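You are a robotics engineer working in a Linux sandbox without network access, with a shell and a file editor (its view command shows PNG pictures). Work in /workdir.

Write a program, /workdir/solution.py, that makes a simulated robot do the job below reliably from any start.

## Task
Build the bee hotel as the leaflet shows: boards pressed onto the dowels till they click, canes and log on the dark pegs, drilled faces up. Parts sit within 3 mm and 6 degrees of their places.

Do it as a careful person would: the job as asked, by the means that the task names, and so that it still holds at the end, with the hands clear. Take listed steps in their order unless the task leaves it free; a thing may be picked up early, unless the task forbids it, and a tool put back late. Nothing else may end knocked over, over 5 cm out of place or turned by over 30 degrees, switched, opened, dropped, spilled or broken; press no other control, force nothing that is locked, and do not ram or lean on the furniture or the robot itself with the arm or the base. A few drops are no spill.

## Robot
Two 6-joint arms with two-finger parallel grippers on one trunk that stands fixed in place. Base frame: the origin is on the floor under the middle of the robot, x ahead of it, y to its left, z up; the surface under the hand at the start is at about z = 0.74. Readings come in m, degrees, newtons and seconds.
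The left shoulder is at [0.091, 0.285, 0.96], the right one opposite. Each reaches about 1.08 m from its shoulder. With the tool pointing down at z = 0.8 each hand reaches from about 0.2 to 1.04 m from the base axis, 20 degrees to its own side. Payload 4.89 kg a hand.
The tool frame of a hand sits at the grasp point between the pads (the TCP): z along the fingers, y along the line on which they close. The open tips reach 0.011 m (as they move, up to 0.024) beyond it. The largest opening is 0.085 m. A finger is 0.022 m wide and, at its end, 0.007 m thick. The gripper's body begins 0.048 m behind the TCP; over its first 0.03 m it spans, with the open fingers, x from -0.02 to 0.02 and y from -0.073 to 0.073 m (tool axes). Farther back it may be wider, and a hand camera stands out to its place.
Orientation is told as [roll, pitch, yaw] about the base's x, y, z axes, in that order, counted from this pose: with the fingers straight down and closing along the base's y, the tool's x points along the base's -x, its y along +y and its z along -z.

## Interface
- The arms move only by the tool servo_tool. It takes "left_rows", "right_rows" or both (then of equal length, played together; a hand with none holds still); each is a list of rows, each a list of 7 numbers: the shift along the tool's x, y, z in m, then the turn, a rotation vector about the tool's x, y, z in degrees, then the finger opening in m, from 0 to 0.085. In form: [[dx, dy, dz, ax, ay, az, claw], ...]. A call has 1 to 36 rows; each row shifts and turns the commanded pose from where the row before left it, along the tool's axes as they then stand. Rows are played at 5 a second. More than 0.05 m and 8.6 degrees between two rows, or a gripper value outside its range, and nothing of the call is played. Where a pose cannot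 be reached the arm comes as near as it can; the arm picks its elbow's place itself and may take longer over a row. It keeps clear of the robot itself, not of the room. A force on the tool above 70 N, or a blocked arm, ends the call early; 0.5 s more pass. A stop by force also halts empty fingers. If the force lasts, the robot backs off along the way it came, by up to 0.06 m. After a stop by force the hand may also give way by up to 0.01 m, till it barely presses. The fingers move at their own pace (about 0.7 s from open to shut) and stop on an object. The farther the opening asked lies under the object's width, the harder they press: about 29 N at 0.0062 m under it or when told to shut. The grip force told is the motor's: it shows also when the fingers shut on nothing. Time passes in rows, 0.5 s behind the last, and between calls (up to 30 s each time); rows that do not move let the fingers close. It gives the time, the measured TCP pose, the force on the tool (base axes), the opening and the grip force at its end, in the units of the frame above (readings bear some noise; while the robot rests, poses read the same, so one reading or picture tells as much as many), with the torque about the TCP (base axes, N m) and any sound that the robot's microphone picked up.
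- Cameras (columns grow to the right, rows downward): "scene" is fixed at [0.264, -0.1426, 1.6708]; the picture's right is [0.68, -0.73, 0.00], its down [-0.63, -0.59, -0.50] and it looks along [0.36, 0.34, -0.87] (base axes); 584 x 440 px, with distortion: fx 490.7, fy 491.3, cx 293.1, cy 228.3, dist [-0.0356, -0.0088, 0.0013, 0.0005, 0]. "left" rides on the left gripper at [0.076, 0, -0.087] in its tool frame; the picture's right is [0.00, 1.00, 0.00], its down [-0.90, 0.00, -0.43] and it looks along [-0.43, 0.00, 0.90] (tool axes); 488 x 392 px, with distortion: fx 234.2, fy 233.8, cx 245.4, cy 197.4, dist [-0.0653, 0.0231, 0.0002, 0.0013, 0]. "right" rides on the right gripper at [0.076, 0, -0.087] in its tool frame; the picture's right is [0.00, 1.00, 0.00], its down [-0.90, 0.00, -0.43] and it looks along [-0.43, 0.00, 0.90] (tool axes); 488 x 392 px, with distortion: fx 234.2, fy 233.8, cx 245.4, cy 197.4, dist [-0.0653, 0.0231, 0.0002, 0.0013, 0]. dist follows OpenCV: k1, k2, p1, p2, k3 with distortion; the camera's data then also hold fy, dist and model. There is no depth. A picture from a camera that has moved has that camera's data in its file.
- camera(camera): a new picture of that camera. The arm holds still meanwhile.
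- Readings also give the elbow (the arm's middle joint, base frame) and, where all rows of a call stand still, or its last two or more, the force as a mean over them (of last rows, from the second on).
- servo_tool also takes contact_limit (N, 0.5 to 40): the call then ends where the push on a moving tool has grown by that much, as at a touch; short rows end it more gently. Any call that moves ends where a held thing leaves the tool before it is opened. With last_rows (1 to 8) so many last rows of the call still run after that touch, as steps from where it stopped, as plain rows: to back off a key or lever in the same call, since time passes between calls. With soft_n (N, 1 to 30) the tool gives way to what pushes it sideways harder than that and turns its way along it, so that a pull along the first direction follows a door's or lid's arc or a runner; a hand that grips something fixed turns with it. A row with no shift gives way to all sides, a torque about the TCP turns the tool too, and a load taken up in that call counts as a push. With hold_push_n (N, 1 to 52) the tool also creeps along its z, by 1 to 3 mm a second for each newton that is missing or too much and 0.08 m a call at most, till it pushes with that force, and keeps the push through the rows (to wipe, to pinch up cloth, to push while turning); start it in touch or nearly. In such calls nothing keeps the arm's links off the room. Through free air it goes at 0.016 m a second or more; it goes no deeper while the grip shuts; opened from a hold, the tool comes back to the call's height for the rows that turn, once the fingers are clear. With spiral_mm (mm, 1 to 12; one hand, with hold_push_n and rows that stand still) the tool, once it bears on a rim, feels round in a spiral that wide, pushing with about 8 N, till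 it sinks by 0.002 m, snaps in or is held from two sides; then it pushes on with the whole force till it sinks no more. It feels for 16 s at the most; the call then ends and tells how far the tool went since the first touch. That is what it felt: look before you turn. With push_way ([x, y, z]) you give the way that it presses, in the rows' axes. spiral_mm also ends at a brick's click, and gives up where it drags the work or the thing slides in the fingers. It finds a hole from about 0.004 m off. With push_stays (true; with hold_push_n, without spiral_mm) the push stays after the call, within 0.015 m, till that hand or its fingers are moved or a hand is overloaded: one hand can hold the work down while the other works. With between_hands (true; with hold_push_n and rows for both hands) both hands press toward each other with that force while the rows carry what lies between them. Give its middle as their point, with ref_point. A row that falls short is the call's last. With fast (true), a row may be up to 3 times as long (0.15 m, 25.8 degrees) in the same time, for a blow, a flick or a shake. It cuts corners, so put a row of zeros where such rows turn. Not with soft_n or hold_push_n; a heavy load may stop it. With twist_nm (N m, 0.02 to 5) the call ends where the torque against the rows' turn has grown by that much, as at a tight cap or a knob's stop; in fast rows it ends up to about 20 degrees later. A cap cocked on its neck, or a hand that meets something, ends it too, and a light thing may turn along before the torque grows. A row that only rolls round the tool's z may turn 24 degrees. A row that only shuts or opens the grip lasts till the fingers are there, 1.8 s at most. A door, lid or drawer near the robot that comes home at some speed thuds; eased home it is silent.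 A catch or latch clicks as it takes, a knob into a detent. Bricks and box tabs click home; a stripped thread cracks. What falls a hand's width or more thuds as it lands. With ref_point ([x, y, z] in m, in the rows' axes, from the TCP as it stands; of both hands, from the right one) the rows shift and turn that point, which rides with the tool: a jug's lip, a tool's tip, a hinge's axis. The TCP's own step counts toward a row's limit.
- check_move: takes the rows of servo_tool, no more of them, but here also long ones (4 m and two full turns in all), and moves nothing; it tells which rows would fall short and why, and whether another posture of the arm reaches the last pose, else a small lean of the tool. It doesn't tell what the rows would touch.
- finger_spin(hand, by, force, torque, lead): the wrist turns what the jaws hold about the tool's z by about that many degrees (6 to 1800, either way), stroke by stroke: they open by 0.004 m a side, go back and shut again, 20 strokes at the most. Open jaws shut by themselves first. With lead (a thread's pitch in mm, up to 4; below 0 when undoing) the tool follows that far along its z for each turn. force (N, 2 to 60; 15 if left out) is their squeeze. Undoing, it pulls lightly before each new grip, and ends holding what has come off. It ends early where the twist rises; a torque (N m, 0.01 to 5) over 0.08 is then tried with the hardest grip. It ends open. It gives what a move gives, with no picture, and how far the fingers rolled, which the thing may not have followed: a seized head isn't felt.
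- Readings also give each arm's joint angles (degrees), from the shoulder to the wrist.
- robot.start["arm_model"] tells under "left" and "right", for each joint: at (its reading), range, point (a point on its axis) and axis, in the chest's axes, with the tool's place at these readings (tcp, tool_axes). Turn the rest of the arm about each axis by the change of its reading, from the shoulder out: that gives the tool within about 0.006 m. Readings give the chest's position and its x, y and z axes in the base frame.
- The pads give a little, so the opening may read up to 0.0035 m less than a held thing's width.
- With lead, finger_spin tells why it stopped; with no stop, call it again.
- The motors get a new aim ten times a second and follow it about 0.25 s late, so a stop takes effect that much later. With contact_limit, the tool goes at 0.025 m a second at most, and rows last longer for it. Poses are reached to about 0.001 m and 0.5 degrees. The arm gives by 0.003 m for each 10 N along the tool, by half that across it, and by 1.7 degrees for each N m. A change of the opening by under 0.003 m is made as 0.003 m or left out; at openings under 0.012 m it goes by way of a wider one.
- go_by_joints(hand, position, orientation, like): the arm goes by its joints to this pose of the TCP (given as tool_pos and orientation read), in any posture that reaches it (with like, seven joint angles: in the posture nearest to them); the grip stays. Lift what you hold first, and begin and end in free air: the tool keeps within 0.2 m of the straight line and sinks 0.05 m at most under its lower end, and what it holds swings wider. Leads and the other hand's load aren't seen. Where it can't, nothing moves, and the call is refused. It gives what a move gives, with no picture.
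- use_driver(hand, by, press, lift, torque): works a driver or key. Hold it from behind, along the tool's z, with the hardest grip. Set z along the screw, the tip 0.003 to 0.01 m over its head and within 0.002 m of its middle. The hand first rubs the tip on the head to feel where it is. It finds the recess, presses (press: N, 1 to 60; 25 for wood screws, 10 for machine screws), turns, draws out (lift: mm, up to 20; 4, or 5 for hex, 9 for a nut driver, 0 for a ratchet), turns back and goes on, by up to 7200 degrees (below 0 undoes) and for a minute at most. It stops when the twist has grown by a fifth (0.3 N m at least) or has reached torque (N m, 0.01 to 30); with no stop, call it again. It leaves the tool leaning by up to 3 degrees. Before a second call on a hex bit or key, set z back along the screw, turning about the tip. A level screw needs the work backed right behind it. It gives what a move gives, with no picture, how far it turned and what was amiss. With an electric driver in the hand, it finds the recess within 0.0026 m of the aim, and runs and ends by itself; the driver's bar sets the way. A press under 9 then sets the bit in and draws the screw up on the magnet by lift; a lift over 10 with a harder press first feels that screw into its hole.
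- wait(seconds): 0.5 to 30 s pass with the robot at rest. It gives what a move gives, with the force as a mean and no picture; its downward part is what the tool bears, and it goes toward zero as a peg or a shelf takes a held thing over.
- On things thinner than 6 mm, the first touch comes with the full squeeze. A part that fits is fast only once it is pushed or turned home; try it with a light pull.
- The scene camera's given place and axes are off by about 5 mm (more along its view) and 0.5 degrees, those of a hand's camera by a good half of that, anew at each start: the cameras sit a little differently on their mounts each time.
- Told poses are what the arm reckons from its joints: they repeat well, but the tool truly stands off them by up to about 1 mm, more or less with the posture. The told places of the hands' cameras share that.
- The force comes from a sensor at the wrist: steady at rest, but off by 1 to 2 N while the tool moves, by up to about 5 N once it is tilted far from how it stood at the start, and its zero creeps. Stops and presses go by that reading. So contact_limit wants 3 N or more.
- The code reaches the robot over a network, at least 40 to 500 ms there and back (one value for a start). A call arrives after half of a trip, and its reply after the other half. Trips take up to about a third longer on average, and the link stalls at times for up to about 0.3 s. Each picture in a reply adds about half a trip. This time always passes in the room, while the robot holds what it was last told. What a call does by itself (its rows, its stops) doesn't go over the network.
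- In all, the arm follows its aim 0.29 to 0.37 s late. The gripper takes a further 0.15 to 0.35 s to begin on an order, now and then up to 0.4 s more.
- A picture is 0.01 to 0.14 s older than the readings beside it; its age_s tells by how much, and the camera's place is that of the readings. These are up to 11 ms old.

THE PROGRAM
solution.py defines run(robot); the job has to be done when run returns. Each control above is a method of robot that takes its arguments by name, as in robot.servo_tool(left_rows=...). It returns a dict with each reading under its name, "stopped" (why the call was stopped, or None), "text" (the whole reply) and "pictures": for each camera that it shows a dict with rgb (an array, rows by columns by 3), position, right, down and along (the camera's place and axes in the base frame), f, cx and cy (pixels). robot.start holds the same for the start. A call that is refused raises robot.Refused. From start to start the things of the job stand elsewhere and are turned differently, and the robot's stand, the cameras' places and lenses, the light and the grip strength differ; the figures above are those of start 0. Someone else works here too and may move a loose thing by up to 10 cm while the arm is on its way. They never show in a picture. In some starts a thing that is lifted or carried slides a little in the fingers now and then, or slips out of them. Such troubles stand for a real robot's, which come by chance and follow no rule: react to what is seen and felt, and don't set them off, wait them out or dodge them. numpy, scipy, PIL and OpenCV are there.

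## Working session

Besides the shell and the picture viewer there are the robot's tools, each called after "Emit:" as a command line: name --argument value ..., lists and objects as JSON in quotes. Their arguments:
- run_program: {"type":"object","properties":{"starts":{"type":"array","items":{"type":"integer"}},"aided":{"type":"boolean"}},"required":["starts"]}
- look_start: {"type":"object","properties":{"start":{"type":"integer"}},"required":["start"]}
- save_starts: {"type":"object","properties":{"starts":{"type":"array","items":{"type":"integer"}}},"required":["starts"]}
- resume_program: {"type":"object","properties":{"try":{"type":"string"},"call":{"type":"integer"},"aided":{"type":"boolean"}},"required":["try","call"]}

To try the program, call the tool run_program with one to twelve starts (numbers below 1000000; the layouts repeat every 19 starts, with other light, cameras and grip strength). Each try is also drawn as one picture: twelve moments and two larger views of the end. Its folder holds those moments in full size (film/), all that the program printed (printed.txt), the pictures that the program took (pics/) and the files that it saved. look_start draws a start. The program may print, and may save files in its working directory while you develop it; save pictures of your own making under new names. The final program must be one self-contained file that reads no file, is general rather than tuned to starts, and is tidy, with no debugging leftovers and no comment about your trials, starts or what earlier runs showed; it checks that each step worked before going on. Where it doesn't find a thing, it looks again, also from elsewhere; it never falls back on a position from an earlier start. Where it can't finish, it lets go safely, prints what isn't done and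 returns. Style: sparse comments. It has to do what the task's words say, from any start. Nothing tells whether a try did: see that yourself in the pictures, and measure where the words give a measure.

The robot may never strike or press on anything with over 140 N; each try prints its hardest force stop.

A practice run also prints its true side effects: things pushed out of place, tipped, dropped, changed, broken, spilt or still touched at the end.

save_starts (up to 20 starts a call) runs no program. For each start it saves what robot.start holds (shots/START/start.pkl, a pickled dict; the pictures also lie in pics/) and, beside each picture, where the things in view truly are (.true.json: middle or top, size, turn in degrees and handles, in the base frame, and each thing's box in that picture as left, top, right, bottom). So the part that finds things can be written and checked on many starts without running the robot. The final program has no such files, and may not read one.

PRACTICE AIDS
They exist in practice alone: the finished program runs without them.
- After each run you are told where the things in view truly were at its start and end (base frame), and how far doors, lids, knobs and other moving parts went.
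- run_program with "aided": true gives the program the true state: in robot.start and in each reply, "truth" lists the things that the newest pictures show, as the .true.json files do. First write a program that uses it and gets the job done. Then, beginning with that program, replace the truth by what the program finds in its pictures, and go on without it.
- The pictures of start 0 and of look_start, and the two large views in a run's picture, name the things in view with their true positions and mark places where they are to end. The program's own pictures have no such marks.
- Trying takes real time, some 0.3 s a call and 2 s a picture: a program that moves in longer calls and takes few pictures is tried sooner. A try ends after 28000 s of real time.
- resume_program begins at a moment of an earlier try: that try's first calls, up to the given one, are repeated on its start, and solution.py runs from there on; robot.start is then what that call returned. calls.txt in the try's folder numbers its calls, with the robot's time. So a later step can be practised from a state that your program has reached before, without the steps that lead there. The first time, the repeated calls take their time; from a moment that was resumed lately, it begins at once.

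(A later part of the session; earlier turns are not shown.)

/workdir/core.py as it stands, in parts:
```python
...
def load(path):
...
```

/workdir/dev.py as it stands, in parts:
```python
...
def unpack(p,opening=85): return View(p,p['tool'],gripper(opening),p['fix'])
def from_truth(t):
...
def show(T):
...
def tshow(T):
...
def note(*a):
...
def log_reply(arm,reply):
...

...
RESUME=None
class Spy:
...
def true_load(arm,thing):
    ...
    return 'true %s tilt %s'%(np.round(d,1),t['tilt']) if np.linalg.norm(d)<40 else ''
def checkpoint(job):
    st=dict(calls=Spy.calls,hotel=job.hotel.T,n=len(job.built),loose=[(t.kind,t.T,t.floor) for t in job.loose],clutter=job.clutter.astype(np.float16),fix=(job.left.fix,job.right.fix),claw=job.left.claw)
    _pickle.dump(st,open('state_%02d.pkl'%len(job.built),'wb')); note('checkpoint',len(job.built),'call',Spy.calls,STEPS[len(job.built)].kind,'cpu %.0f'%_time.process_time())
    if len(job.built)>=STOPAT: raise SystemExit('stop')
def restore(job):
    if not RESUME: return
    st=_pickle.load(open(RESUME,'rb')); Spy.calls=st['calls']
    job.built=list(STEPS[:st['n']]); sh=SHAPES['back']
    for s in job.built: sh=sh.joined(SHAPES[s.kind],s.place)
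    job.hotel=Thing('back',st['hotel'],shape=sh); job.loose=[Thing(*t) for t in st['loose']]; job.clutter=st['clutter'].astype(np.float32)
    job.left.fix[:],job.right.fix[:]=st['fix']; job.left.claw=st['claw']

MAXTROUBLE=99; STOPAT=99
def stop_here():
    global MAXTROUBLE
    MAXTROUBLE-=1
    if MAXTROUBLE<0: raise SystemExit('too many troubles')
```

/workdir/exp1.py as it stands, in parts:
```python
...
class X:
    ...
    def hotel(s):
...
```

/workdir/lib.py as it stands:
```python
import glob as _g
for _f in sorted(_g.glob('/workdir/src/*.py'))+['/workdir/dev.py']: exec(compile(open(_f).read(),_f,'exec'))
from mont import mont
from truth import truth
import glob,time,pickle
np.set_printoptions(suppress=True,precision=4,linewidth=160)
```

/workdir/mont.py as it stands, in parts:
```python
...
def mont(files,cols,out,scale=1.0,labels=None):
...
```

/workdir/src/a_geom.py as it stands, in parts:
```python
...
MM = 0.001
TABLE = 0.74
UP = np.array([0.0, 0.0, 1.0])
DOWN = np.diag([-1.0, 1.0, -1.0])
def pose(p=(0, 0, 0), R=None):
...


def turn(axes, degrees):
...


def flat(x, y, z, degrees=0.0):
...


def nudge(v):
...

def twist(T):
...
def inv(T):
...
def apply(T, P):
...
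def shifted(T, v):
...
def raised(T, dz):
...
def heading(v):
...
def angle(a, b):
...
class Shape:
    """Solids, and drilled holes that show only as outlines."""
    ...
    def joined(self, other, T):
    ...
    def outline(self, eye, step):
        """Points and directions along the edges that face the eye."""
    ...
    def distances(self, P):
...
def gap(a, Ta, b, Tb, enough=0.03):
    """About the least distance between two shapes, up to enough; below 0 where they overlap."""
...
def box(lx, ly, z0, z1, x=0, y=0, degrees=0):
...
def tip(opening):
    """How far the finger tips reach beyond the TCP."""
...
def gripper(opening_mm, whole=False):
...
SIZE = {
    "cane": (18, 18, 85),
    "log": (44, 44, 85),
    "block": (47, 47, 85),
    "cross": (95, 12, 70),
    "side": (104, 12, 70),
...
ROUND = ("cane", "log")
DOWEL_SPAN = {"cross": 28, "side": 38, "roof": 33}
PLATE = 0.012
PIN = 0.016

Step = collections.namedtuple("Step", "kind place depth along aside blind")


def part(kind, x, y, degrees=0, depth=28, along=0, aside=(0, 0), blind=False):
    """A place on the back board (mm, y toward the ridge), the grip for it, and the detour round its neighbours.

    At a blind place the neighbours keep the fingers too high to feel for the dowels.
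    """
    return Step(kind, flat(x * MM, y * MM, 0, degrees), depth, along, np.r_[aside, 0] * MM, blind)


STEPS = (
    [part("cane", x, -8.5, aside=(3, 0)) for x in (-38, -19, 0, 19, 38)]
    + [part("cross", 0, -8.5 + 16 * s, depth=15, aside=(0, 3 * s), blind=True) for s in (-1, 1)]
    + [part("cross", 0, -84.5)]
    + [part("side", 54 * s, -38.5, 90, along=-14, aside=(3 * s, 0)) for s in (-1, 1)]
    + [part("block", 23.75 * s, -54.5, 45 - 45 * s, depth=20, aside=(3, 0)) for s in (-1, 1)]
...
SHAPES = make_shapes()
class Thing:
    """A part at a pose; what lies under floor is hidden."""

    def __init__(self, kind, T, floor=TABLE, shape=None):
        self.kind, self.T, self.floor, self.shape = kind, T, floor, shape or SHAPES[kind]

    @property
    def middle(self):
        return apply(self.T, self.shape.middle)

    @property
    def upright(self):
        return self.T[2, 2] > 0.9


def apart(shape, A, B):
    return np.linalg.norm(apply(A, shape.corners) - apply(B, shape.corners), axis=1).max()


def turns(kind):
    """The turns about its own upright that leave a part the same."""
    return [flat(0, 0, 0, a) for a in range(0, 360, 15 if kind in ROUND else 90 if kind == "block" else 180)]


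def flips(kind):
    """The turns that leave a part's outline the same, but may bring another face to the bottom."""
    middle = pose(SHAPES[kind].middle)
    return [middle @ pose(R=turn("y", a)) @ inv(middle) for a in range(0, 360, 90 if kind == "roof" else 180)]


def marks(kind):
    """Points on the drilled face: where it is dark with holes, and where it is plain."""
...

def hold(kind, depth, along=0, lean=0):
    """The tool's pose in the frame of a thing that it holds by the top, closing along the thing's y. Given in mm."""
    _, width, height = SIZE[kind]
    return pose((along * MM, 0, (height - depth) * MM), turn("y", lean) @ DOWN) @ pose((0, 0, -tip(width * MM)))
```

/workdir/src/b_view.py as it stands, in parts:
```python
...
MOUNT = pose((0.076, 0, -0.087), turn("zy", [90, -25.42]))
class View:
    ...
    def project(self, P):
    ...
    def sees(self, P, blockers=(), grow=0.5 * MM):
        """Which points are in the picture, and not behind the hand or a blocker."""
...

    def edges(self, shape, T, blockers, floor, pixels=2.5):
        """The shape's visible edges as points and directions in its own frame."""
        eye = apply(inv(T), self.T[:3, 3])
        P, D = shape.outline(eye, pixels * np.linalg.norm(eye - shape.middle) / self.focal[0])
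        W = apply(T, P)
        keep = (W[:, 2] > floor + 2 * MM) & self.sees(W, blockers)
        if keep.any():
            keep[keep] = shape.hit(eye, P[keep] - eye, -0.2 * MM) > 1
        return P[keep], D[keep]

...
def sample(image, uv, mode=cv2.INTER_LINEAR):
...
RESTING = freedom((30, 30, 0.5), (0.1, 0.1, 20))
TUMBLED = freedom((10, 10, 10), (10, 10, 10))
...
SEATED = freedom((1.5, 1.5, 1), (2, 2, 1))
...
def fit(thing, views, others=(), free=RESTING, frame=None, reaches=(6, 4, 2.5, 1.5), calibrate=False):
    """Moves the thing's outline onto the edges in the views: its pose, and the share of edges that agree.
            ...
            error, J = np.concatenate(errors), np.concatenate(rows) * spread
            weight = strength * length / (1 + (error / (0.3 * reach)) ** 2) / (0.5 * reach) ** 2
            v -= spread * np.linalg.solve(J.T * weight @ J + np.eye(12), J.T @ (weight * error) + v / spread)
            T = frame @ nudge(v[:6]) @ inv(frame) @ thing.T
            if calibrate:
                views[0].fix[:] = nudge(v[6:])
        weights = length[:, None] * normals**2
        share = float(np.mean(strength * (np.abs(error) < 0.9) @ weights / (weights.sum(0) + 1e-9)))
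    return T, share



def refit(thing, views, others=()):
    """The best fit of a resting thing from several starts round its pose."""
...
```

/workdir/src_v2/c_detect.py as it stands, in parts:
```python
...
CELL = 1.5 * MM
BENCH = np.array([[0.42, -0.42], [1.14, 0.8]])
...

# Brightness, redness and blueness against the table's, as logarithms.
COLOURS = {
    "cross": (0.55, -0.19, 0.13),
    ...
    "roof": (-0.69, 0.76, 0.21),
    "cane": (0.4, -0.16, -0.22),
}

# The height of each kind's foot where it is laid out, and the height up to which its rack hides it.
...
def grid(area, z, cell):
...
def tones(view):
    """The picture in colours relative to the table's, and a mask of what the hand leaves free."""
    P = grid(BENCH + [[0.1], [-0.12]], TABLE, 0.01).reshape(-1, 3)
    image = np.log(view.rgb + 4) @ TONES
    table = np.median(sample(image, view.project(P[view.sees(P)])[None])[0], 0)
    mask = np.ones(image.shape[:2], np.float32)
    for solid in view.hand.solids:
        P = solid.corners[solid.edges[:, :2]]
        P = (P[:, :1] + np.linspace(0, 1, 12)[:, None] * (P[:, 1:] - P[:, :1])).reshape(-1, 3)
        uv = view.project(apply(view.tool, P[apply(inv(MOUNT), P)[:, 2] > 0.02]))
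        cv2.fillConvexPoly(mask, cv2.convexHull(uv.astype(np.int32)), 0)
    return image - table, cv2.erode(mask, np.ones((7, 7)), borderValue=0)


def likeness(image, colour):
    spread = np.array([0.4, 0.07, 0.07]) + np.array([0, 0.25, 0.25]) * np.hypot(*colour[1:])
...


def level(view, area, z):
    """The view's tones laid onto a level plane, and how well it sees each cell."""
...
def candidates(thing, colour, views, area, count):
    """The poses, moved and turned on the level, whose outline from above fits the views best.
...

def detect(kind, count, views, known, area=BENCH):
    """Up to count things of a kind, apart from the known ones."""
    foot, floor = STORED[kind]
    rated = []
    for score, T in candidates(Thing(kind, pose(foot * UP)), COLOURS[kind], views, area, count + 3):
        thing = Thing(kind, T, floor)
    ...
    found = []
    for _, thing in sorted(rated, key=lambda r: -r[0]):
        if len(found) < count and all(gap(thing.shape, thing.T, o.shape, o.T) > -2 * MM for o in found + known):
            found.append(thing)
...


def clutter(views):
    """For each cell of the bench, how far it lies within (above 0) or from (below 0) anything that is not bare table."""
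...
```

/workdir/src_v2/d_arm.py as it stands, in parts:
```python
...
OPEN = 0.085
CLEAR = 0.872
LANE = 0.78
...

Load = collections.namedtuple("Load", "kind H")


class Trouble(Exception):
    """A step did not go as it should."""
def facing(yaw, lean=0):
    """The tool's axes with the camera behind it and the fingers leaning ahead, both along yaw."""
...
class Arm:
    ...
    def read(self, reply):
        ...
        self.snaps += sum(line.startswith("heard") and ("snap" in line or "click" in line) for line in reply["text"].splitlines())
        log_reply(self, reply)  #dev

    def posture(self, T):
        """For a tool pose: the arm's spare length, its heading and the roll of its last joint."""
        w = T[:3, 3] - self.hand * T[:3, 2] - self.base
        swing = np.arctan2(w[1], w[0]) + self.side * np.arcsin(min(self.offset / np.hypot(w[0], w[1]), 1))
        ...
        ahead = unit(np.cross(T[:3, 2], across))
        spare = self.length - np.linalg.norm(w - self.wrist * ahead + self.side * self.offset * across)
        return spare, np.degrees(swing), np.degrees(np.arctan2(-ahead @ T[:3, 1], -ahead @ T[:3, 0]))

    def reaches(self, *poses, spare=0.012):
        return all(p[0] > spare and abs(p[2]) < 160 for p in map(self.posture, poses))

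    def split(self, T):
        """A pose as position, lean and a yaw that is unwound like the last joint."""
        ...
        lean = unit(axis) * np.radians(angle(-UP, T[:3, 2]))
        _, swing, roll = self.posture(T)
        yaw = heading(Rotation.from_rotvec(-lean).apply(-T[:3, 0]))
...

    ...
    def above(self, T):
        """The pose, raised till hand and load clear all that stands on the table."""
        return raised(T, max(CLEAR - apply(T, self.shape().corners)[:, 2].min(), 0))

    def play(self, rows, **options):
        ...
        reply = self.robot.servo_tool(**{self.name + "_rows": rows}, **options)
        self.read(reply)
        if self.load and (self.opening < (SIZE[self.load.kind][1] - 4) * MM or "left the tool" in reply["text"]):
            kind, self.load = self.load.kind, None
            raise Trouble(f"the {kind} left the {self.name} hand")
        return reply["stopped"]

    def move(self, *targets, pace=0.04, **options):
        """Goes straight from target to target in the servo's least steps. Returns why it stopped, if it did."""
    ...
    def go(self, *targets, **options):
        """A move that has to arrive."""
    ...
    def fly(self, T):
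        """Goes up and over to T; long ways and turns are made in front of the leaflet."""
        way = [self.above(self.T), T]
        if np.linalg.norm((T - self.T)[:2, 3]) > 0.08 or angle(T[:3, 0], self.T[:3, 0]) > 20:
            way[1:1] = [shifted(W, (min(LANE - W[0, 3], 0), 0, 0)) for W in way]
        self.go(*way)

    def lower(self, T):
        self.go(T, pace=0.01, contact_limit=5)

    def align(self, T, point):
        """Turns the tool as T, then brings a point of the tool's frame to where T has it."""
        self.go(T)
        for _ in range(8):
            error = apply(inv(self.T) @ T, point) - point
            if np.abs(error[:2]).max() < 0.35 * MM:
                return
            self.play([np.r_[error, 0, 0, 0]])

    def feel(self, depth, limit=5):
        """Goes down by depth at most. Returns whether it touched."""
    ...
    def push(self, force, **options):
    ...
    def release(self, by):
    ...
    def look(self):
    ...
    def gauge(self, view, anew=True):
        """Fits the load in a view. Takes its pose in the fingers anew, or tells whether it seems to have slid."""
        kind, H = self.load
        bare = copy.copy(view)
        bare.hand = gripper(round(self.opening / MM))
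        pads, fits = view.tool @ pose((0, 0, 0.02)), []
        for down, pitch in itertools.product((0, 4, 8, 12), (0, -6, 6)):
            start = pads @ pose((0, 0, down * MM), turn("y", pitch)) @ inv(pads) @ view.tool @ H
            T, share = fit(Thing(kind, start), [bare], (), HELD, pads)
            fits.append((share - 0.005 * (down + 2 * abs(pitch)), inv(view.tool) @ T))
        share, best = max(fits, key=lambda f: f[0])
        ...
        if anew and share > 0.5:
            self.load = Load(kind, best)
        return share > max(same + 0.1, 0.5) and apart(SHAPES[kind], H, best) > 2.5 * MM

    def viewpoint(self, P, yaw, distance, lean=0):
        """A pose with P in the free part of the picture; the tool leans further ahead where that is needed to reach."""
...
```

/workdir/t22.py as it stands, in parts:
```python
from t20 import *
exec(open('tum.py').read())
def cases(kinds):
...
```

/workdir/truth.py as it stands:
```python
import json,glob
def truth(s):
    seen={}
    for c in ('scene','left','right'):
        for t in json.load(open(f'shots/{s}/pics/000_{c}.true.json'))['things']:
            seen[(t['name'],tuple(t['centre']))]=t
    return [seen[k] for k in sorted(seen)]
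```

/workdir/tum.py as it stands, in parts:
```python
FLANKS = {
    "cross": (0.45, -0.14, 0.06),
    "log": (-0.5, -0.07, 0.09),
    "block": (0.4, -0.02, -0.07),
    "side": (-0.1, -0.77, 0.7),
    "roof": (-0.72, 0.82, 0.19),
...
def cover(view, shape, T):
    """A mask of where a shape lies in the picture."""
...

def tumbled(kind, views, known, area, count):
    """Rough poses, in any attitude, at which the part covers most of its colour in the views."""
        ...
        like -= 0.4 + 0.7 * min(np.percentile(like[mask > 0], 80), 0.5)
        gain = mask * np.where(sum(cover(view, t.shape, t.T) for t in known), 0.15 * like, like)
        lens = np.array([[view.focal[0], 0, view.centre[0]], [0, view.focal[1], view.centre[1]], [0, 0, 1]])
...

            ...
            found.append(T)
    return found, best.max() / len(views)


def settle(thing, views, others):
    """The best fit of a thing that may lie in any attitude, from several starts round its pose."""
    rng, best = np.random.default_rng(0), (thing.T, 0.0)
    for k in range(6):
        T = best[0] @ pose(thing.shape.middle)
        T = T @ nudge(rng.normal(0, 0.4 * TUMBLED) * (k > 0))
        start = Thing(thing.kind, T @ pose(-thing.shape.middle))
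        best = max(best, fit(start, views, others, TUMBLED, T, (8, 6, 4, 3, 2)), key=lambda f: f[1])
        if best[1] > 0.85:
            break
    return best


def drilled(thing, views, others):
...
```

```bash
cd /workdir && python3 - <<'E'
from lib import *
mont([f'shots/{s}/pics/000_scene.png' for s in (0,3,9,13,14,17)],3,'tmp/m.png')
E
```

```text
(no output)
```

View /workdir/tmp/m.png

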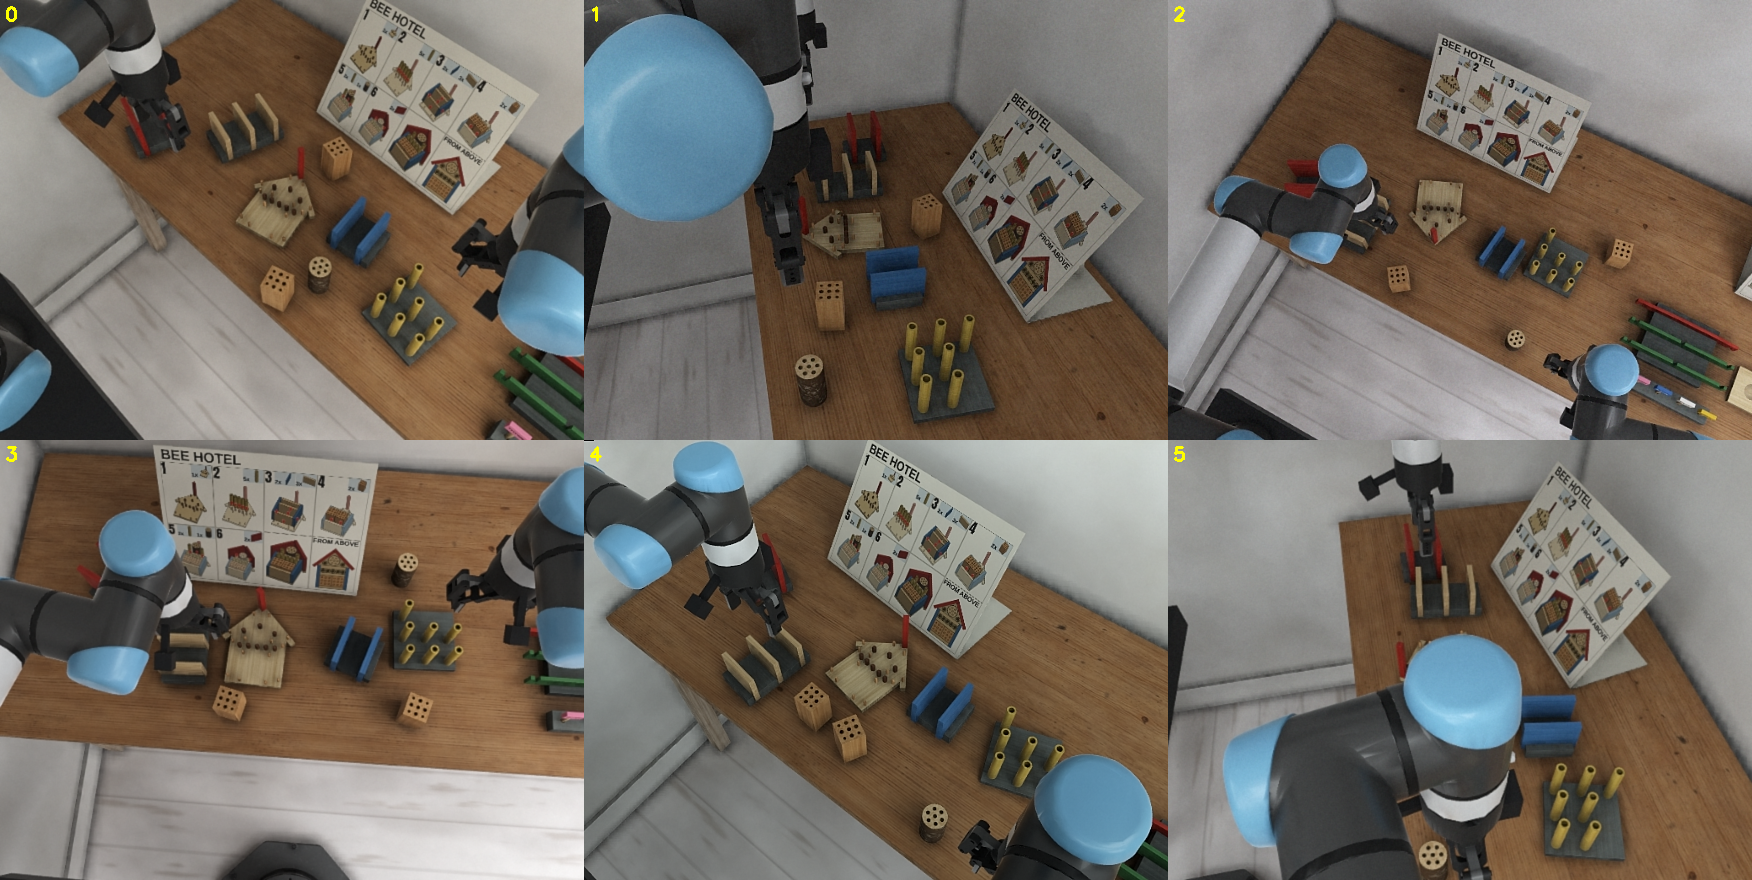

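```bash
cd /workdir && cat > t25.py <<'E'
from lib import *
ims=[]
for d in sorted(glob.glob('runs/026*')):
    D=pickle.load(open(f'{d}/drop0.pkl','rb')); vs=[unpack(p) for p in D['views'][:10]]
    white=seen=0;rgb=0
    for view in vs:
        image,weight=level(view,BENCH,TABLE)
        white=white+weight*((image[...,0]>0.2)&(image[...,2]>0.22)&(image[...,1]>-0.65)); seen=seen+weight
        rgb=rgb+weight[...,None]*sample(view.rgb,view.project(grid(BENCH,TABLE,CELL)))
    paper=cv2.blur(np.float32(white/(seen+0.02)),(21,21))>0.3
    paper[:int((0.72-BENCH[0,0])/CELL)]=0
    h=np.cumsum(np.maximum.accumulate(paper,0),0)*CELL
    im=(rgb/(seen[...,None]+1e-3))[...,::-1].astype(np.uint8).copy()
    for k in (0.001,0.05,0.1): im[cv2.Canny(np.uint8(h>k)*255,10,20)>0]=(0,255,0)
    ims.append(im[::-1,::-1].copy())
mont(ims,3,'tmp/m.png',0.75)
# leaflet slope from two views
D=pickle.load(open('runs/026_start13/drop0.pkl','rb')); vs=[unpack(p) for p in D['views'][:10]]
for slope in range(35,75,5):
  for x0 in (0.82,0.83,0.84,0.85):
    s,y=np.mgrid[0.02:0.2:0.002,-0.05:0.25:0.002]
    P=np.stack([x0+s*np.cos(np.radians(slope)),y,TABLE+s*np.sin(np.radians(slope))],-1)
    a=[(sample(v.rgb,v.project(P)).mean(2),v.sees(P.reshape(-1,3)).reshape(s.shape)) for v in (vs[1],vs[7],vs[6])]
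    m=a[0][1]&a[1][1]; print(slope,x0,round(np.corrcoef(a[0][0][m],a[1][0][m])[0,1],2),end=' | ')
  print()
E
python3 t25.py
```

```text
35 0.82 0.06 | 35 0.83 0.03 | 35 0.84 -0.0 | 35 0.85 -0.02 | 
40 0.82 0.13 | 40 0.83 0.07 | 40 0.84 0.02 | 40 0.85 -0.01 | 
45 0.82 0.2 | 45 0.83 0.14 | 45 0.84 0.08 | 45 0.85 0.03 | 
50 0.82 0.27 | 50 0.83 0.2 | 50 0.84 0.14 | 50 0.85 0.08 | 
55 0.82 0.35 | 55 0.83 0.27 | 55 0.84 0.2 | 55 0.85 0.13 | 
60 0.82 0.48 | 60 0.83 0.34 | 60 0.84 0.27 | 60 0.85 0.19 | 
65 0.82 0.66 | 65 0.83 0.46 | 65 0.84 0.35 | 65 0.85 0.26 | 
70 0.82 0.79 | 70 0.83 0.65 | 70 0.84 0.47 | 70 0.85 0.35 | 
```

View /workdir/tmp/m.png

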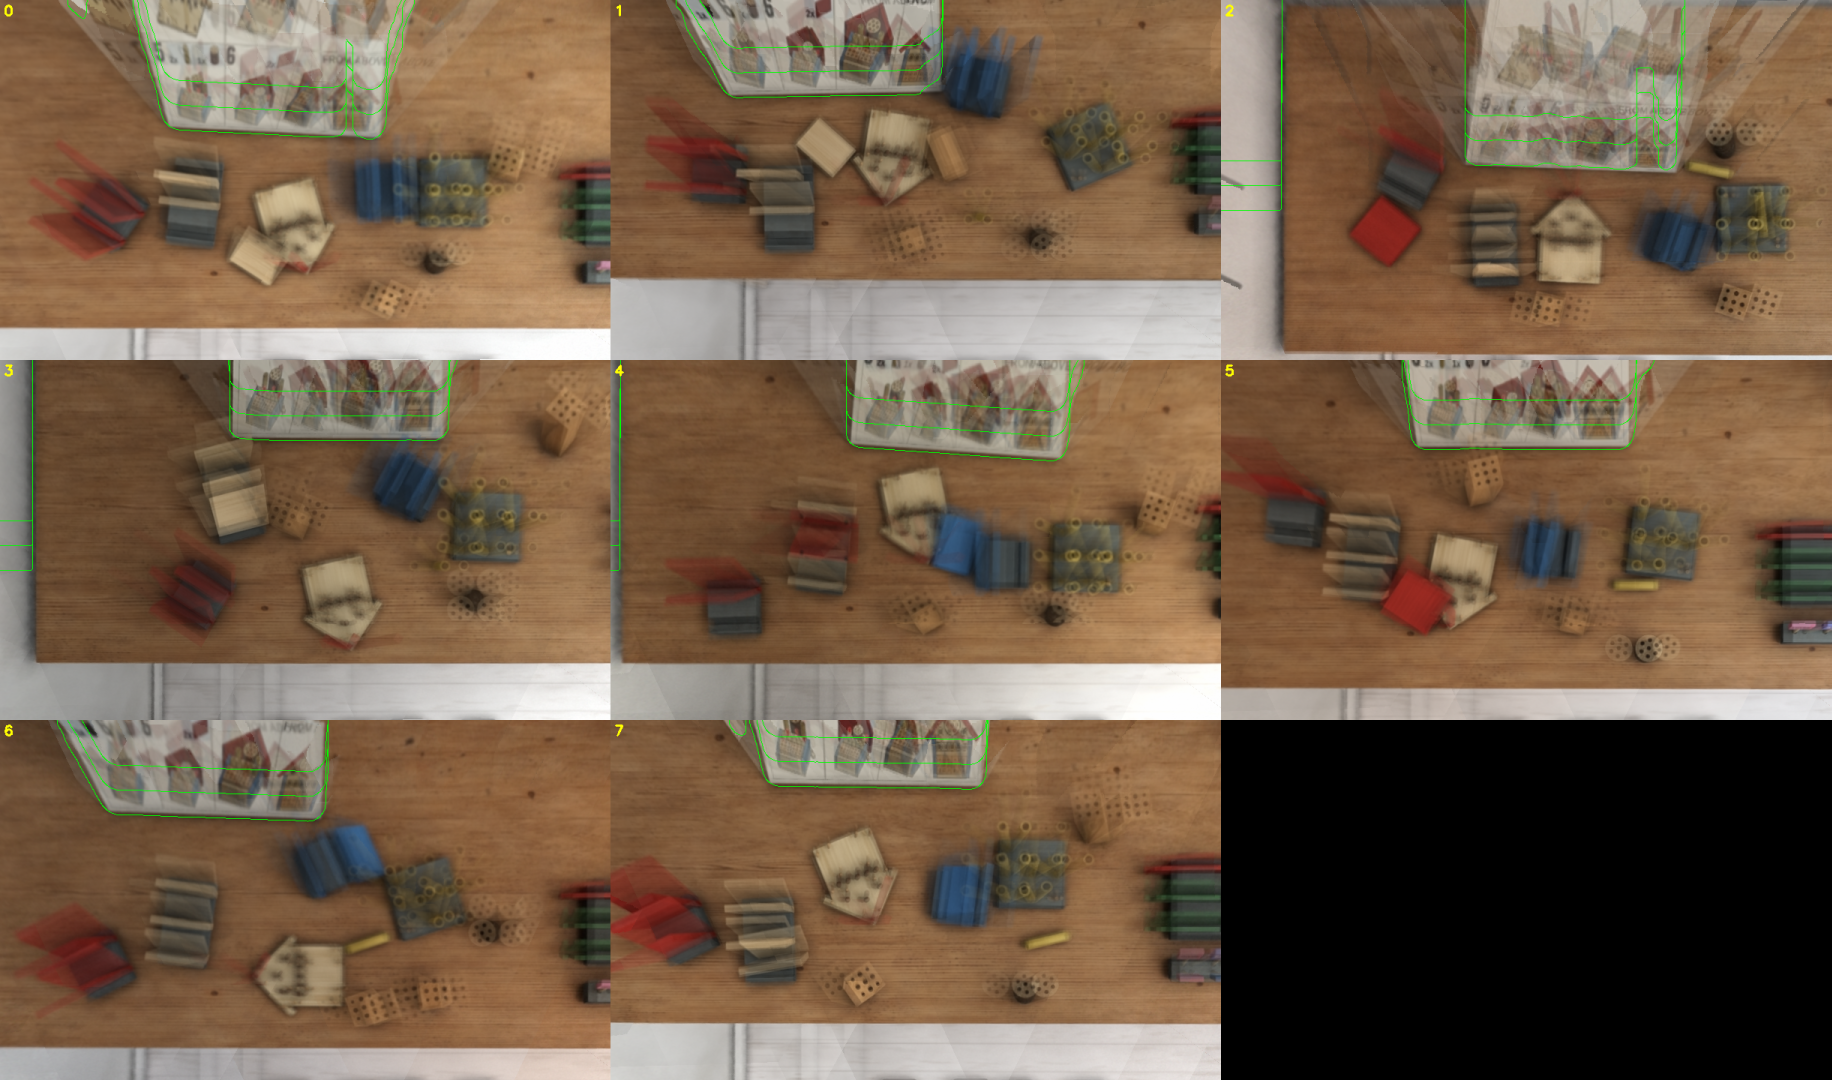

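```bash
cd /workdir && python3 - <<'E'
from lib import *
import re,collections
sh=SHAPES['back']
for n,s in enumerate(STEPS[:7]):
    if s.blind:
        side=np.sign(s.aside[1])
        for along in (0,20):
          for depth in (15,17):
            for th in (13,14,15):
                T=pose((0,s.place[1,3],0.0095),turn('x',-side*th))@hold('cross',depth,along)
                print(n,along,depth,th,['%.1f'%(1000*gap(gripper(w,True),T,sh,np.eye(4))) for w in (12,15)],end=' | ')
            print()
    sh=sh.joined(SHAPES[s.kind],s.place)
S=collections.defaultdict(list)
for f in glob.glob('runs/02[23]*/log.txt'):
    for l in open(f):
        w=l.split()
        if w and w[0]=='checkpoint': n=int(w[1])
        if w and w[0]=='seated': S[n].append(float(l.split(']')[1].split()[0]))
for n in sorted(S): print(n,STEPS[n].kind,sorted(np.round(S[n],2).tolist()))
E
grep -h "load anew" runs/023_start1[25]/log.txt | cut -c1-120 | head -50
```

```text
5 0 15 13 ['1.7', '0.4'] | 5 0 15 14 ['2.8', '1.3'] | 5 0 15 15 ['3.8', '2.3'] | 
5 0 17 13 ['1.4', '-0.0'] | 5 0 17 14 ['2.5', '1.0'] | 5 0 17 15 ['3.5', '2.1'] | 
5 20 15 13 ['1.9', '0.4'] | 5 20 15 14 ['2.9', '1.4'] | 5 20 15 15 ['4.0', '2.5'] | 
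5 20 17 13 ['1.6', '0.1'] | 5 20 17 14 ['2.5', '1.2'] | 5 20 17 15 ['3.0', '2.3'] | 
6 0 15 13 ['1.7', '0.4'] | 6 0 15 14 ['2.8', '1.3'] | 6 0 15 15 ['1.8', '0.6'] | 
6 0 17 13 ['1.4', '-0.0'] | 6 0 17 14 ['2.5', '1.0'] | 6 0 17 15 ['1.4', '-0.0'] | 
6 20 15 13 ['1.9', '0.4'] | 6 20 15 14 ['2.9', '1.4'] | 6 20 15 15 ['3.9', '2.5'] | 
6 20 17 13 ['1.6', '0.1'] | 6 20 17 14 ['2.5', '1.2'] | 6 20 17 15 ['2.0', '1.6'] | 
0 cane [0.9, 0.92, 0.94, 0.94, 0.94, 0.94, 0.95, 0.95, 0.95, 0.95, 0.96, 0.98, 0.98, 0.98]
1 cane [0.88, 0.9, 0.92, 0.93, 0.94, 0.94, 0.95, 0.95, 0.96, 0.97, 0.97, 0.97, 0.97, 0.99]
2 cane [0.83, 0.87, 0.89, 0.93, 0.93, 0.94, 0.94, 0.94, 0.94, 0.95, 0.95, 0.95, 0.96, 0.97]
3 cane [0.84, 0.89, 0.91, 0.92, 0.94, 0.95, 0.96, 0.96, 0.97, 0.97, 0.97, 0.98, 0.98, 0.98]
4 cane [0.84, 0.91, 0.92, 0.94, 0.95, 0.95, 0.96, 0.97, 0.98, 0.98, 0.98, 0.98, 0.98, 1.0]
5 cross [0.32, 0.33, 0.36, 0.38, 0.4, 0.51, 0.56, 0.58, 0.79, 0.85, 0.86, 0.86, 0.87, 0.92, 0.94, 0.94, 0.96, 0.96, 1.0, 1.0]
6 cross [0.15, 0.28, 0.36, 0.56, 0.66, 0.78, 0.84, 0.85, 0.86, 0.86, 0.89, 0.94, 0.95, 0.95, 0.98, 0.99]
7 cross [0.91, 0.95, 0.97, 0.98, 0.98, 0.99, 1.0, 1.0, 1.0, 1.0, 1.0]
8 side [0.69, 0.83, 0.86, 0.86, 0.93, 0.94, 0.95, 0.95, 0.98, 0.99]
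9 side [0.69, 0.8, 0.82, 0.82, 0.88, 0.92, 0.96, 0.96, 0.99, 1.0]
10 block [0.56, 0.67, 0.74, 0.86, 0.94]
11 block [0.29, 0.36, 0.42, 0.6, 0.76, 0.86, 0.88]
12 log [0.92, 0.93, 0.94, 0.96]
13 cane [0.85, 0.94, 0.95, 0.96]
14 cane [0.87, 0.91, 0.92, 0.96]
15 roof [0.94, 0.97, 0.99, 1.0]
16 roof [0.79, 0.95, 1.0, 1.0]
load anew [-0.21 -2.00 1.06 | -2.05 0.89 0.01] 0.632 0.527 true [ 1.1 -0.9  0.1] tilt 1
load anew [-1.45 -0.26 -3.18 | -0.10 0.44 -0.00] 0.787 0.394 true [-1.7  1.6 -1.7] tilt 0
load anew [-0.19 -2.19 0.93 | -1.50 0.52 -0.00] 0.644 0.442 true [ 1.5 -0.3  0.3] tilt 0
load anew [-0.47 -0.03 0.14 | 0.06 0.68 0.00] 0.719 0.647 true [0.4 0.9 1.1] tilt 1
load anew [-0.13 -1.84 3.25 | -1.65 -2.82 0.09] 0.593 0.469 true [ 1.6 -0.3  0.2] tilt 0
load anew [-0.93 0.37 0.14 | 0.47 0.66 -0.00] 0.776 0.733 true [-0.2  0.9  0.5] tilt 0
load anew [0.29 -2.09 0.97 | -2.08 0.62 -0.01] 0.598 0.526 
load anew [-0.79 0.26 0.01 | 0.43 0.56 0.00] 0.833 0.759 
load anew [-0.59 -2.07 2.18 | -1.99 0.51 -0.00] 0.669 0.515 true [ 1.  -0.3  0.7] tilt 1
load anew [-0.04 -0.10 0.15 | 0.17 0.17 -0.00] 0.725 0.671 true [0.3 1.  1.2] tilt 1
load anew [1.97 1.25 0.68 | 0.99 -0.48 0.13] 0.858 0.441 true [3.5 0.5 1.7] tilt 1
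load anew [0.14 0.60 0.84 | 0.43 0.70 0.19] 0.949 0.808 true [2.4 0.6 1.9] tilt 1
load anew [1.29 0.21 0.15 | 0.25 0.39 -0.01] 0.979 0.575 true [2.4 0.6 1.1] tilt 0
load anew [0.12 0.02 -0.64 | 0.26 -0.12 0.23] 0.942 0.891 true [0.5 1.1 1. ] tilt 0
load anew [0.02 -0.98 -2.89 | 0.26 0.96 0.82] 0.956 0.52 true [ 1.7 -0.5 -2.2] tilt 1
load anew [1.31 0.11 0.35 | 0.30 0.26 -0.01] 0.984 0.834 true [2.4 0.6 0.2] tilt 0
load anew [0.11 0.19 0.39 | 0.28 0.71 0.06] 0.91 0.743 true [0.5 0.5 1.6] tilt 0
load anew [1.01 0.19 -0.15 | 0.30 0.28 0.10] 0.994 0.787 true [1.9 1.1 0.8] tilt 0
load anew [0.41 0.28 0.51 | 0.20 -0.48 0.24] 0.532 0.503 true [-0.7  1.2  1.2] tilt 1
load anew [-0.73 -0.28 0.67 | -0.18 -0.35 -0.04] 0.589 0.583 true [-2.7  0.9  0.8] tilt 0
load anew [0.03 -0.35 0.84 | -0.19 -0.07 -0.00] 0.893 0.897 true [-0.   1.1  1.6] tilt 0
load anew [-0.46 -2.06 1.46 | -1.72 0.20 -0.00] 0.653 0.623 true [ 1.9 -0.2  0.8] tilt 2
load anew [0.42 -1.34 -0.30 | -0.80 -0.03 0.00] 0.804 0.733 true [-0.   0.5  0.8] tilt 1
load anew [0.26 -3.18 0.37 | -2.65 0.96 -0.71] 0.67 0.492 
load anew [0.54 -0.10 -0.99 | 0.05 0.04 -0.00] 0.813 0.8 
load anew [-0.24 0.85 -0.96 | 0.60 0.65 0.02] 0.933 0.908 true [1.5 0.2 1.5] tilt 1
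load anew [1.86 1.13 -2.85 | 0.81 -0.69 -0.05] 0.758 0.711 true [3.1 0.7 1.4] tilt 0
load anew [1.12 0.28 0.83 | 0.11 0.11 0.00] 0.904 0.586 true [ 2.6 -0.6  0.2] tilt 0
load anew [-0.79 1.08 0.48 | 0.62 0.23 0.00] 0.71 0.613 true [ 0.1  0.8 -0.1] tilt 0
load anew [0.37 -0.20 0.89 | -0.32 0.18 0.00] 0.915 0.795 true [ 1.3 -1.5  1. ] tilt 0
load anew [-0.14 0.92 -0.77 | 0.30 0.76 -0.00] 0.798 0.65 
load anew [0.50 -0.17 0.75 | -0.23 0.01 0.00] 0.86 0.807 true [ 1.5 -1.1  0.4] tilt 0
load anew [-0.82 1.64 0.18 | 1.04 0.45 0.00] 0.704 0.582 true [-0.7  0.4  0.1] tilt 0
load anew [0.53 -0.23 0.77 | -0.32 0.17 -0.00] 0.893 0.788 true [ 1.2 -0.9  0.9] tilt 0
load anew [-0.66 1.21 1.08 | 0.66 0.05 0.00] 0.702 0.612 true [-0.   0.5  1.2] tilt 0
load anew [0.56 -0.03 0.81 | -0.15 0.12 0.00] 0.902 0.834 true [ 1.9 -1.1  0.3] tilt 0
load anew [-1.71 0.14 0.72 | -0.05 0.68 0.19] 0.852 0.814 true [-2.1 -1.   1.1] tilt 0
load anew [-1.54 -0.44 0.32 | -0.67 0.76 0.31] 0.937 0.897 true [-1.7 -0.8  0.2] tilt 1
load anew [-0.17 -0.30 -0.18 | -0.36 0.68 0.04] 0.994 0.999 true [-1.  -0.7  1.3] tilt 0
load anew [0.15 -0.25 1.85 | -0.23 0.26 0.10] 0.833 0.734 true [ 0.7 -1.5  1. ] tilt 0
load anew [-0.47 0.74 0.24 | -0.28 0.62 -0.65] 0.955 0.544 true [-0.8  0.5  1.4] tilt 0
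load anew [1.28 -0.12 -0.18 | -0.23 0.36 0.12] 0.989 0.737 true [ 0.6 -1.6  0.4] tilt 0
load anew [1.39 -0.17 0.76 | -0.20 -0.34 0.09] 0.897 0.849 true [ 1.2 -0.8  0.8] tilt 0
load anew [0.21 -0.06 1.14 | -0.07 0.42 0.12] 0.821 0.652 true [ 1.8 -0.7  0.6] tilt 0
load anew [1.18 -0.01 1.72 | 0.02 -0.18 -0.00] 0.925 0.574 true [ 2.1 -1.2  1.2] tilt 0
load anew [-0.79 1.16 0.92 | 0.68 0.02 -0.00] 0.701 0.616 true [-0.7  0.4 -0.4] tilt 0
load anew [0.38 -0.06 1.17 | -0.12 0.18 -0.00] 0.891 0.714 true [ 2.  -0.4  0.7] tilt 1
load anew [0.01 1.14 -0.03 | 0.57 0.09 -0.00] 0.619 0.584 true [0.  0.3 0.9] tilt 0
load anew [0.36 -0.34 0.64 | -0.36 0.11 0.00] 0.927 0.927 true [ 1.2 -1.4  1. ] tilt 0
load anew [-0.40 -0.24 -0.20 | -0.18 0.45 0.11] 0.977 0.977 true [-1.  -1.6  0.5] tilt 0
```

```bash
cd /workdir && python3 - <<'E'
def sub(p,*pairs):
    s=open(p).read()
    for a,b in pairs:
        assert s.count(a)==1,(p,a,s.count(a))
        s=s.replace(a,b)
    open(p,'w').write(s)

sub('src/a_geom.py',
('"kind place depth along aside blind"','"kind place depth along aside slant"'),
('aside=(0, 0), blind=False):','aside=(0, 0), slant=0):'),
('''    At a blind place the neighbours keep the fingers too high to feel for the dowels.
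''','''    With slant the part goes in leaning by that many degrees, which leaves a finger room beside its neighbours.
'''),
('np.r_[aside, 0] * MM, blind)','np.r_[aside, 0] * MM, slant)'),
('-8.5 + 16 * s, depth=15, aside=(0, 3 * s), blind=True)','-8.5 + 15.8 * s, depth=15, aside=(0, 3 * s), slant=-14 * s)'),
('''    @property
    def upright(self):
        return self.T[2, 2] > 0.9
''','''    @property
    def upright(self):
        return self.T[2, 2] > 0.9

    def gap(self, other):
        return gap(self.shape, self.T, other.shape, other.T)


def lowest(shape, T):
    return apply(T, shape.corners)[:, 2].min()


def laid(thing):
    """The thing's pose with a face level where it nearly is, and on the table where it nearly is."""
    R = thing.T[:3, :3]
    if thing.kind in ROUND:
        R = R @ turn("z", heading(R[2]))
    k = np.argmax(np.abs(R[2]))
    axis = R[:, k] * np.sign(R[2, k])
    if angle(axis, UP) < 3:
        R = Rotation.from_rotvec(np.cross(axis, UP)).as_matrix() @ R
    T = pose(thing.middle, R) @ pose(-thing.shape.middle)
    height = lowest(thing.shape, T) - TABLE
    return raised(T, -height) if height < 3 * MM else T
'''),
('''def hold(kind, depth, along=0, lean=0):
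    """The tool's pose in the frame of a thing that it holds by the top, closing along the thing's y. Given in mm."""
    _, width, height = SIZE[kind]
    return pose((along * MM, 0, (height - depth) * MM), turn("y", lean) @ DOWN) @ pose((0, 0, -tip(width * MM)))
''','''# ---------------------------------------------------------------- grips: the tool's pose in the frame of a part


def hold(kind, depth, along=0, lean=0):
    """A grip by the top, closing along the part's y. Given in mm."""
    _, width, height = SIZE[kind]
    return pose((along * MM, 0, (height - depth) * MM), turn("y", lean) @ DOWN) @ pose((0, 0, -tip(width * MM)))


def breadth(kind, grip):
    return SIZE[kind][np.argmax(np.abs(grip[:3, 1]))]


def over_table(T, width):
    """Whether the hand keeps off the table, shut on that width (mm) and opened from it."""
    corners = np.concatenate([gripper(w, True).corners for w in (width, min(width + 18, 85))])
    return (apply(T, corners)[:, 2] > TABLE + np.where(corners[:, 2] < -0.04, 8, 0.8) * MM).all()


def stance(kind, grip):
    """How a part in that grip is best put down, and at what cost: upright, else one regrip from it, else two."""
    options = [(np.inf, None)]
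    for regrips, axis, degrees in ((0, "y", 0), (1, "y", 90), (1, "y", -90), (2, "x", 90), (2, "x", -90)):
        T = pose(R=turn(axis, degrees)) @ pose(-SHAPES[kind].middle)
        T = raised(T, TABLE - lowest(SHAPES[kind], T))
        lean = angle((T @ grip)[:3, 2], -UP)
        if lean < 63 and over_table(T @ grip, breadth(kind, grip)):
            options.append((6 * regrips + (lean / 40) ** 2, T))
    return min(options, key=lambda o: o[0])


@functools.lru_cache(None)
def all_grips(kind):
    """Grips all round a part that allow to put it down, each with its cost."""
    shape, found = SHAPES[kind], []
    for roll in (0, 90, -90) if SIZE[kind][2] < 75 else (0,):
        frame = pose(shape.middle, turn("x", roll))
        length, width, height = np.round(np.abs(frame[:3, :3].T @ SIZE[kind])).astype(int)
        palm = Shape([box(36, width - 2, -45, -22)])
        spots = [(0, 14 - e / 2, e / 2 - 14, 7 - e / 4, e / 4 - 7) if e > 50 else (0,) for e in (length, height)]
        for x, z, degrees, beyond in itertools.product(*spots, range(0, 360, 15), (12, 5, 0, -2)):
            grip = frame @ pose((x * MM, 0, z * MM), turn("y", degrees)) @ pose((0, 0, beyond * MM - tip(width * MM)))
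            if (width > 12 or beyond == 12) and gap(palm, grip, shape, np.eye(4), MM) > 0:
                found.append((grip, stance(kind, grip)[0] + (12 - beyond) / 10 + np.hypot(x, z) / 100))
    return [(grip, cost) for grip, cost in found if np.isfinite(cost)]

'''))

sub('src/b_view.py',
('''    def edges(self, shape''','''    def cover(self, shape, T):
        """A mask of where a shape lies in the picture."""
        mask = np.zeros(self.rgb.shape[:2], np.uint8)
        for solid in shape.solids:
            P = solid.corners[solid.edges[:, :2]]
            P = apply(T, (P[:, :1] + np.linspace(0, 1, 12)[:, None] * (P[:, 1:] - P[:, :1])).reshape(-1, 3))
            P = P[apply(inv(self.T), P)[:, 2] > 0.02]
            if len(P):
                cv2.fillConvexPoly(mask, cv2.convexHull(self.project(P).astype(np.int32)), 1)
        return mask

    def edges(self, shape'''),
('''    return T, share



def refit''','''    return T, share


def refit'''))
open('src/b_view.py','a').write('''

def settle(thing, views, others):
    """The best fit of a thing that may lie in any attitude, from several starts round its pose."""
    rng, best = np.random.default_rng(0), (thing.T, 0.0)
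    for k in range(6):
        frame = best[0] @ pose(thing.shape.middle) @ nudge(rng.normal(0, 0.4 * TUMBLED) * (k > 0))
        start = Thing(thing.kind, frame @ pose(-thing.shape.middle))
        best = max(best, fit(start, views, others, TUMBLED, frame, (8, 6, 4, 3, 2)), key=lambda f: f[1])
        if best[1] > 0.85:
            break
    return best
''')

s=open('src/c_detect.py').read()
tum=open('tum.py').read()
a=s.index('    mask = np.ones(image.shape[:2]'); b=s.index('def likeness')
s=s[:a]+'''    mask = np.float32(1 - view.cover(view.hand, view.tool))
    return image - table, cv2.erode(mask, np.ones((7, 7)), borderValue=0)


'''+s[b:]
s=s.replace("# Brightness, redness and blueness against the table's, as logarithms.\nCOLOURS","# Brightness, redness and blueness against the table's, as logarithms: of the parts' tops and of their flanks.\nTOPS").replace("COLOURS[","TOPS[")
s=s.replace('''    "cane": (0.4, -0.16, -0.22),
}
''','''    "cane": (0.4, -0.16, -0.22),
}
'''+tum[:tum.index('}')+2])
s=s.replace('''def detect(kind, count, views, known, area=BENCH):
    """Up to count things of a kind, apart from the known ones."""''','''def detect(kind, count, views, known):
    """Up to count things of a kind that stand as they are laid out, apart from the known ones."""''').replace("TOPS[kind], views, area, count + 3)","TOPS[kind], views, BENCH, count + 3)").replace("gap(thing.shape, thing.T, o.shape, o.T) > -2","thing.gap(o) > -2")
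s=s[:s.index('def clutter')]
t=tum[tum.index('def tumbled'):tum.index('def settle')].replace("cover(view, t.shape, t.T)","view.cover(t.shape, t.T)").replace("    return found, best.max() / len(views)\n","    return found if best.max() > 0.004 * len(views) else []\n")
s+=t+'''def guesses(kind, views, known, area):
    """Rough poses for a stray part. Those that stand out little by their colour are also sought by their outline."""
    found = tumbled(kind, views, known, area, 3)
    rests = [(pose(TABLE * UP), TOPS)] * (kind in ("block", "log"))
    rests += [(pose((TABLE + SIZE[kind][0] / 2 * MM) * UP, turn("y", 90)), FLANKS)] * (kind == "block")
    for T, colours in rests:
        things = [Thing(kind, C) for _, C in candidates(Thing(kind, T), colours[kind], views, area, 5)]
        found += [t.T for t in things if all(t.gap(o) > -3 * MM for o in known)][:2]
    return found


def drilled(thing, views, others):
    """How plainly the views show holes where the thing's pose has them: below 0 for a plain face, 0 for an unseen one."""
    dark, plain = (apply(thing.T, P) for P in marks(thing.kind))
    normal = thing.T[:3, 2] * (-1 if thing.kind in DOWEL_SPAN else 1)
    blockers, verdict = [(o.shape, o.T) for o in others], 0
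    for view in views:
        sight = view.T[:3, 3] - dark.mean(0)
        clarity = normal @ sight / (sight @ sight)
        seen = [P[view.sees(P, blockers) & (P[:, 2] > TABLE + 2 * MM)] for P in (dark, plain)]
        if clarity > 0.8 and min(map(len, seen)) > 1:
            a, b = (sample(tones(view)[0], view.project(P)[None])[0, :, 0].mean() for P in seen)
            verdict += (clarity - 0.8) * np.clip(b - a - 0.2, -0.2, 0.4)
    return verdict


class Bench:
    """Maps of the table top: how far each cell is from anything but bare wood, and how high the leaflet rises."""

    def __init__(self, views):
        bare, white, seen = 0, 0, 0.05
        for view in views:
            image, weight = level(view, BENCH, TABLE)
            bright, red, blue = cv2.split(cv2.blur(image, (5, 5)))
            bare = bare + weight * ((np.hypot(red, blue) < 0.11) & (np.abs(bright) < 0.6))
            white = white + weight * ((bright > 0.2) & (red > -0.65) & (blue > 0.22))
            seen = seen + weight
        free = cv2.medianBlur(np.uint8(bare > 0.4 * seen), 19)
        self.rooms = CELL * (cv2.distanceTransform(free, cv2.DIST_L2, 5) - cv2.distanceTransform(1 - free, cv2.DIST_L2, 5))
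        self.cells = grid(BENCH, TABLE, CELL)
        table = self.cells[self.rooms > 0.02]
        self.front, self.end = table[:, 0].min() - 0.02, table[:, 1].max() + 0.02
        paper = (cv2.blur(np.float32(white / seen), (21, 21)) > 0.3) & (self.cells[..., 0] > self.front + 0.2)
        paper = cv2.dilate(np.uint8(np.maximum.accumulate(paper)), np.ones((1, 15)))
        self.heights = np.minimum(2.1 * CELL * np.cumsum(paper, 0), 0.28)

    def at(self, values, P):
        return values[tuple(((P[:, :2] - BENCH[0]) / CELL).astype(int).clip(0, np.array(values.shape) - 1).T)]

    def room(self, P):
        return self.at(self.rooms, P)

    def clears(self, P, margin):
        """Whether points keep that far off the leaflet and off the wall at the table's left end."""
        wall = self.end + 0.08 if self.end < BENCH[1, 1] - 0.005 else np.inf
        return (P[:, 2] > TABLE + self.at(self.heights, P + (margin, 0, 0))).all() and P[:, 1].max() < wall - margin
'''
open('src/c_detect.py','w').write(s)

sub('src/d_arm.py',
('''Load = collections.namedtuple("Load", "kind H")
''','''Load = collections.namedtuple("Load", "kind H width")
'''),
('''        log_reply(self, reply)  #dev
''','''        log_reply(self, reply)  #dev
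        if self.load and (self.opening < (self.load.width - 4) * MM or "left the tool" in reply["text"]):
            kind, self.load = self.load.kind, None
            raise Trouble(f"the {kind} left the {self.name} hand")
'''),
('''        self.read(reply)
        if self.load and (self.opening < (SIZE[self.load.kind][1] - 4) * MM or "left the tool" in reply["text"]):
            kind, self.load = self.load.kind, None
            raise Trouble(f"the {kind} left the {self.name} hand")
''','''        self.read(reply)
'''),
('''        """For a tool pose: the arm's spare length, its heading and the roll of its last joint."""''','''        """For a tool pose: the arm's spare length and heading, the roll of its last joint, the places of the two before."""'''),
('''        spare = self.length - np.linalg.norm(w - self.wrist * ahead + self.side * self.offset * across)
        return spare, np.degrees(swing), np.degrees(np.arctan2(-ahead @ T[:3, 1], -ahead @ T[:3, 0]))

    def reaches(self, *poses, spare=0.012):
        return all(p[0] > spare and abs(p[2]) < 160 for p in map(self.posture, poses))
''','''        joints = np.array([w, w - self.wrist * ahead + self.side * self.offset * across])
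        roll = np.degrees(np.arctan2(-ahead @ T[:3, 1], -ahead @ T[:3, 0]))
        return Posture(self.length - np.linalg.norm(joints[1]), np.degrees(swing), roll, joints + self.base)

    def reaches(self, *poses, spare=0.012):
        """Whether the arm takes these poses with its wrist above the parts and away from the trunk."""
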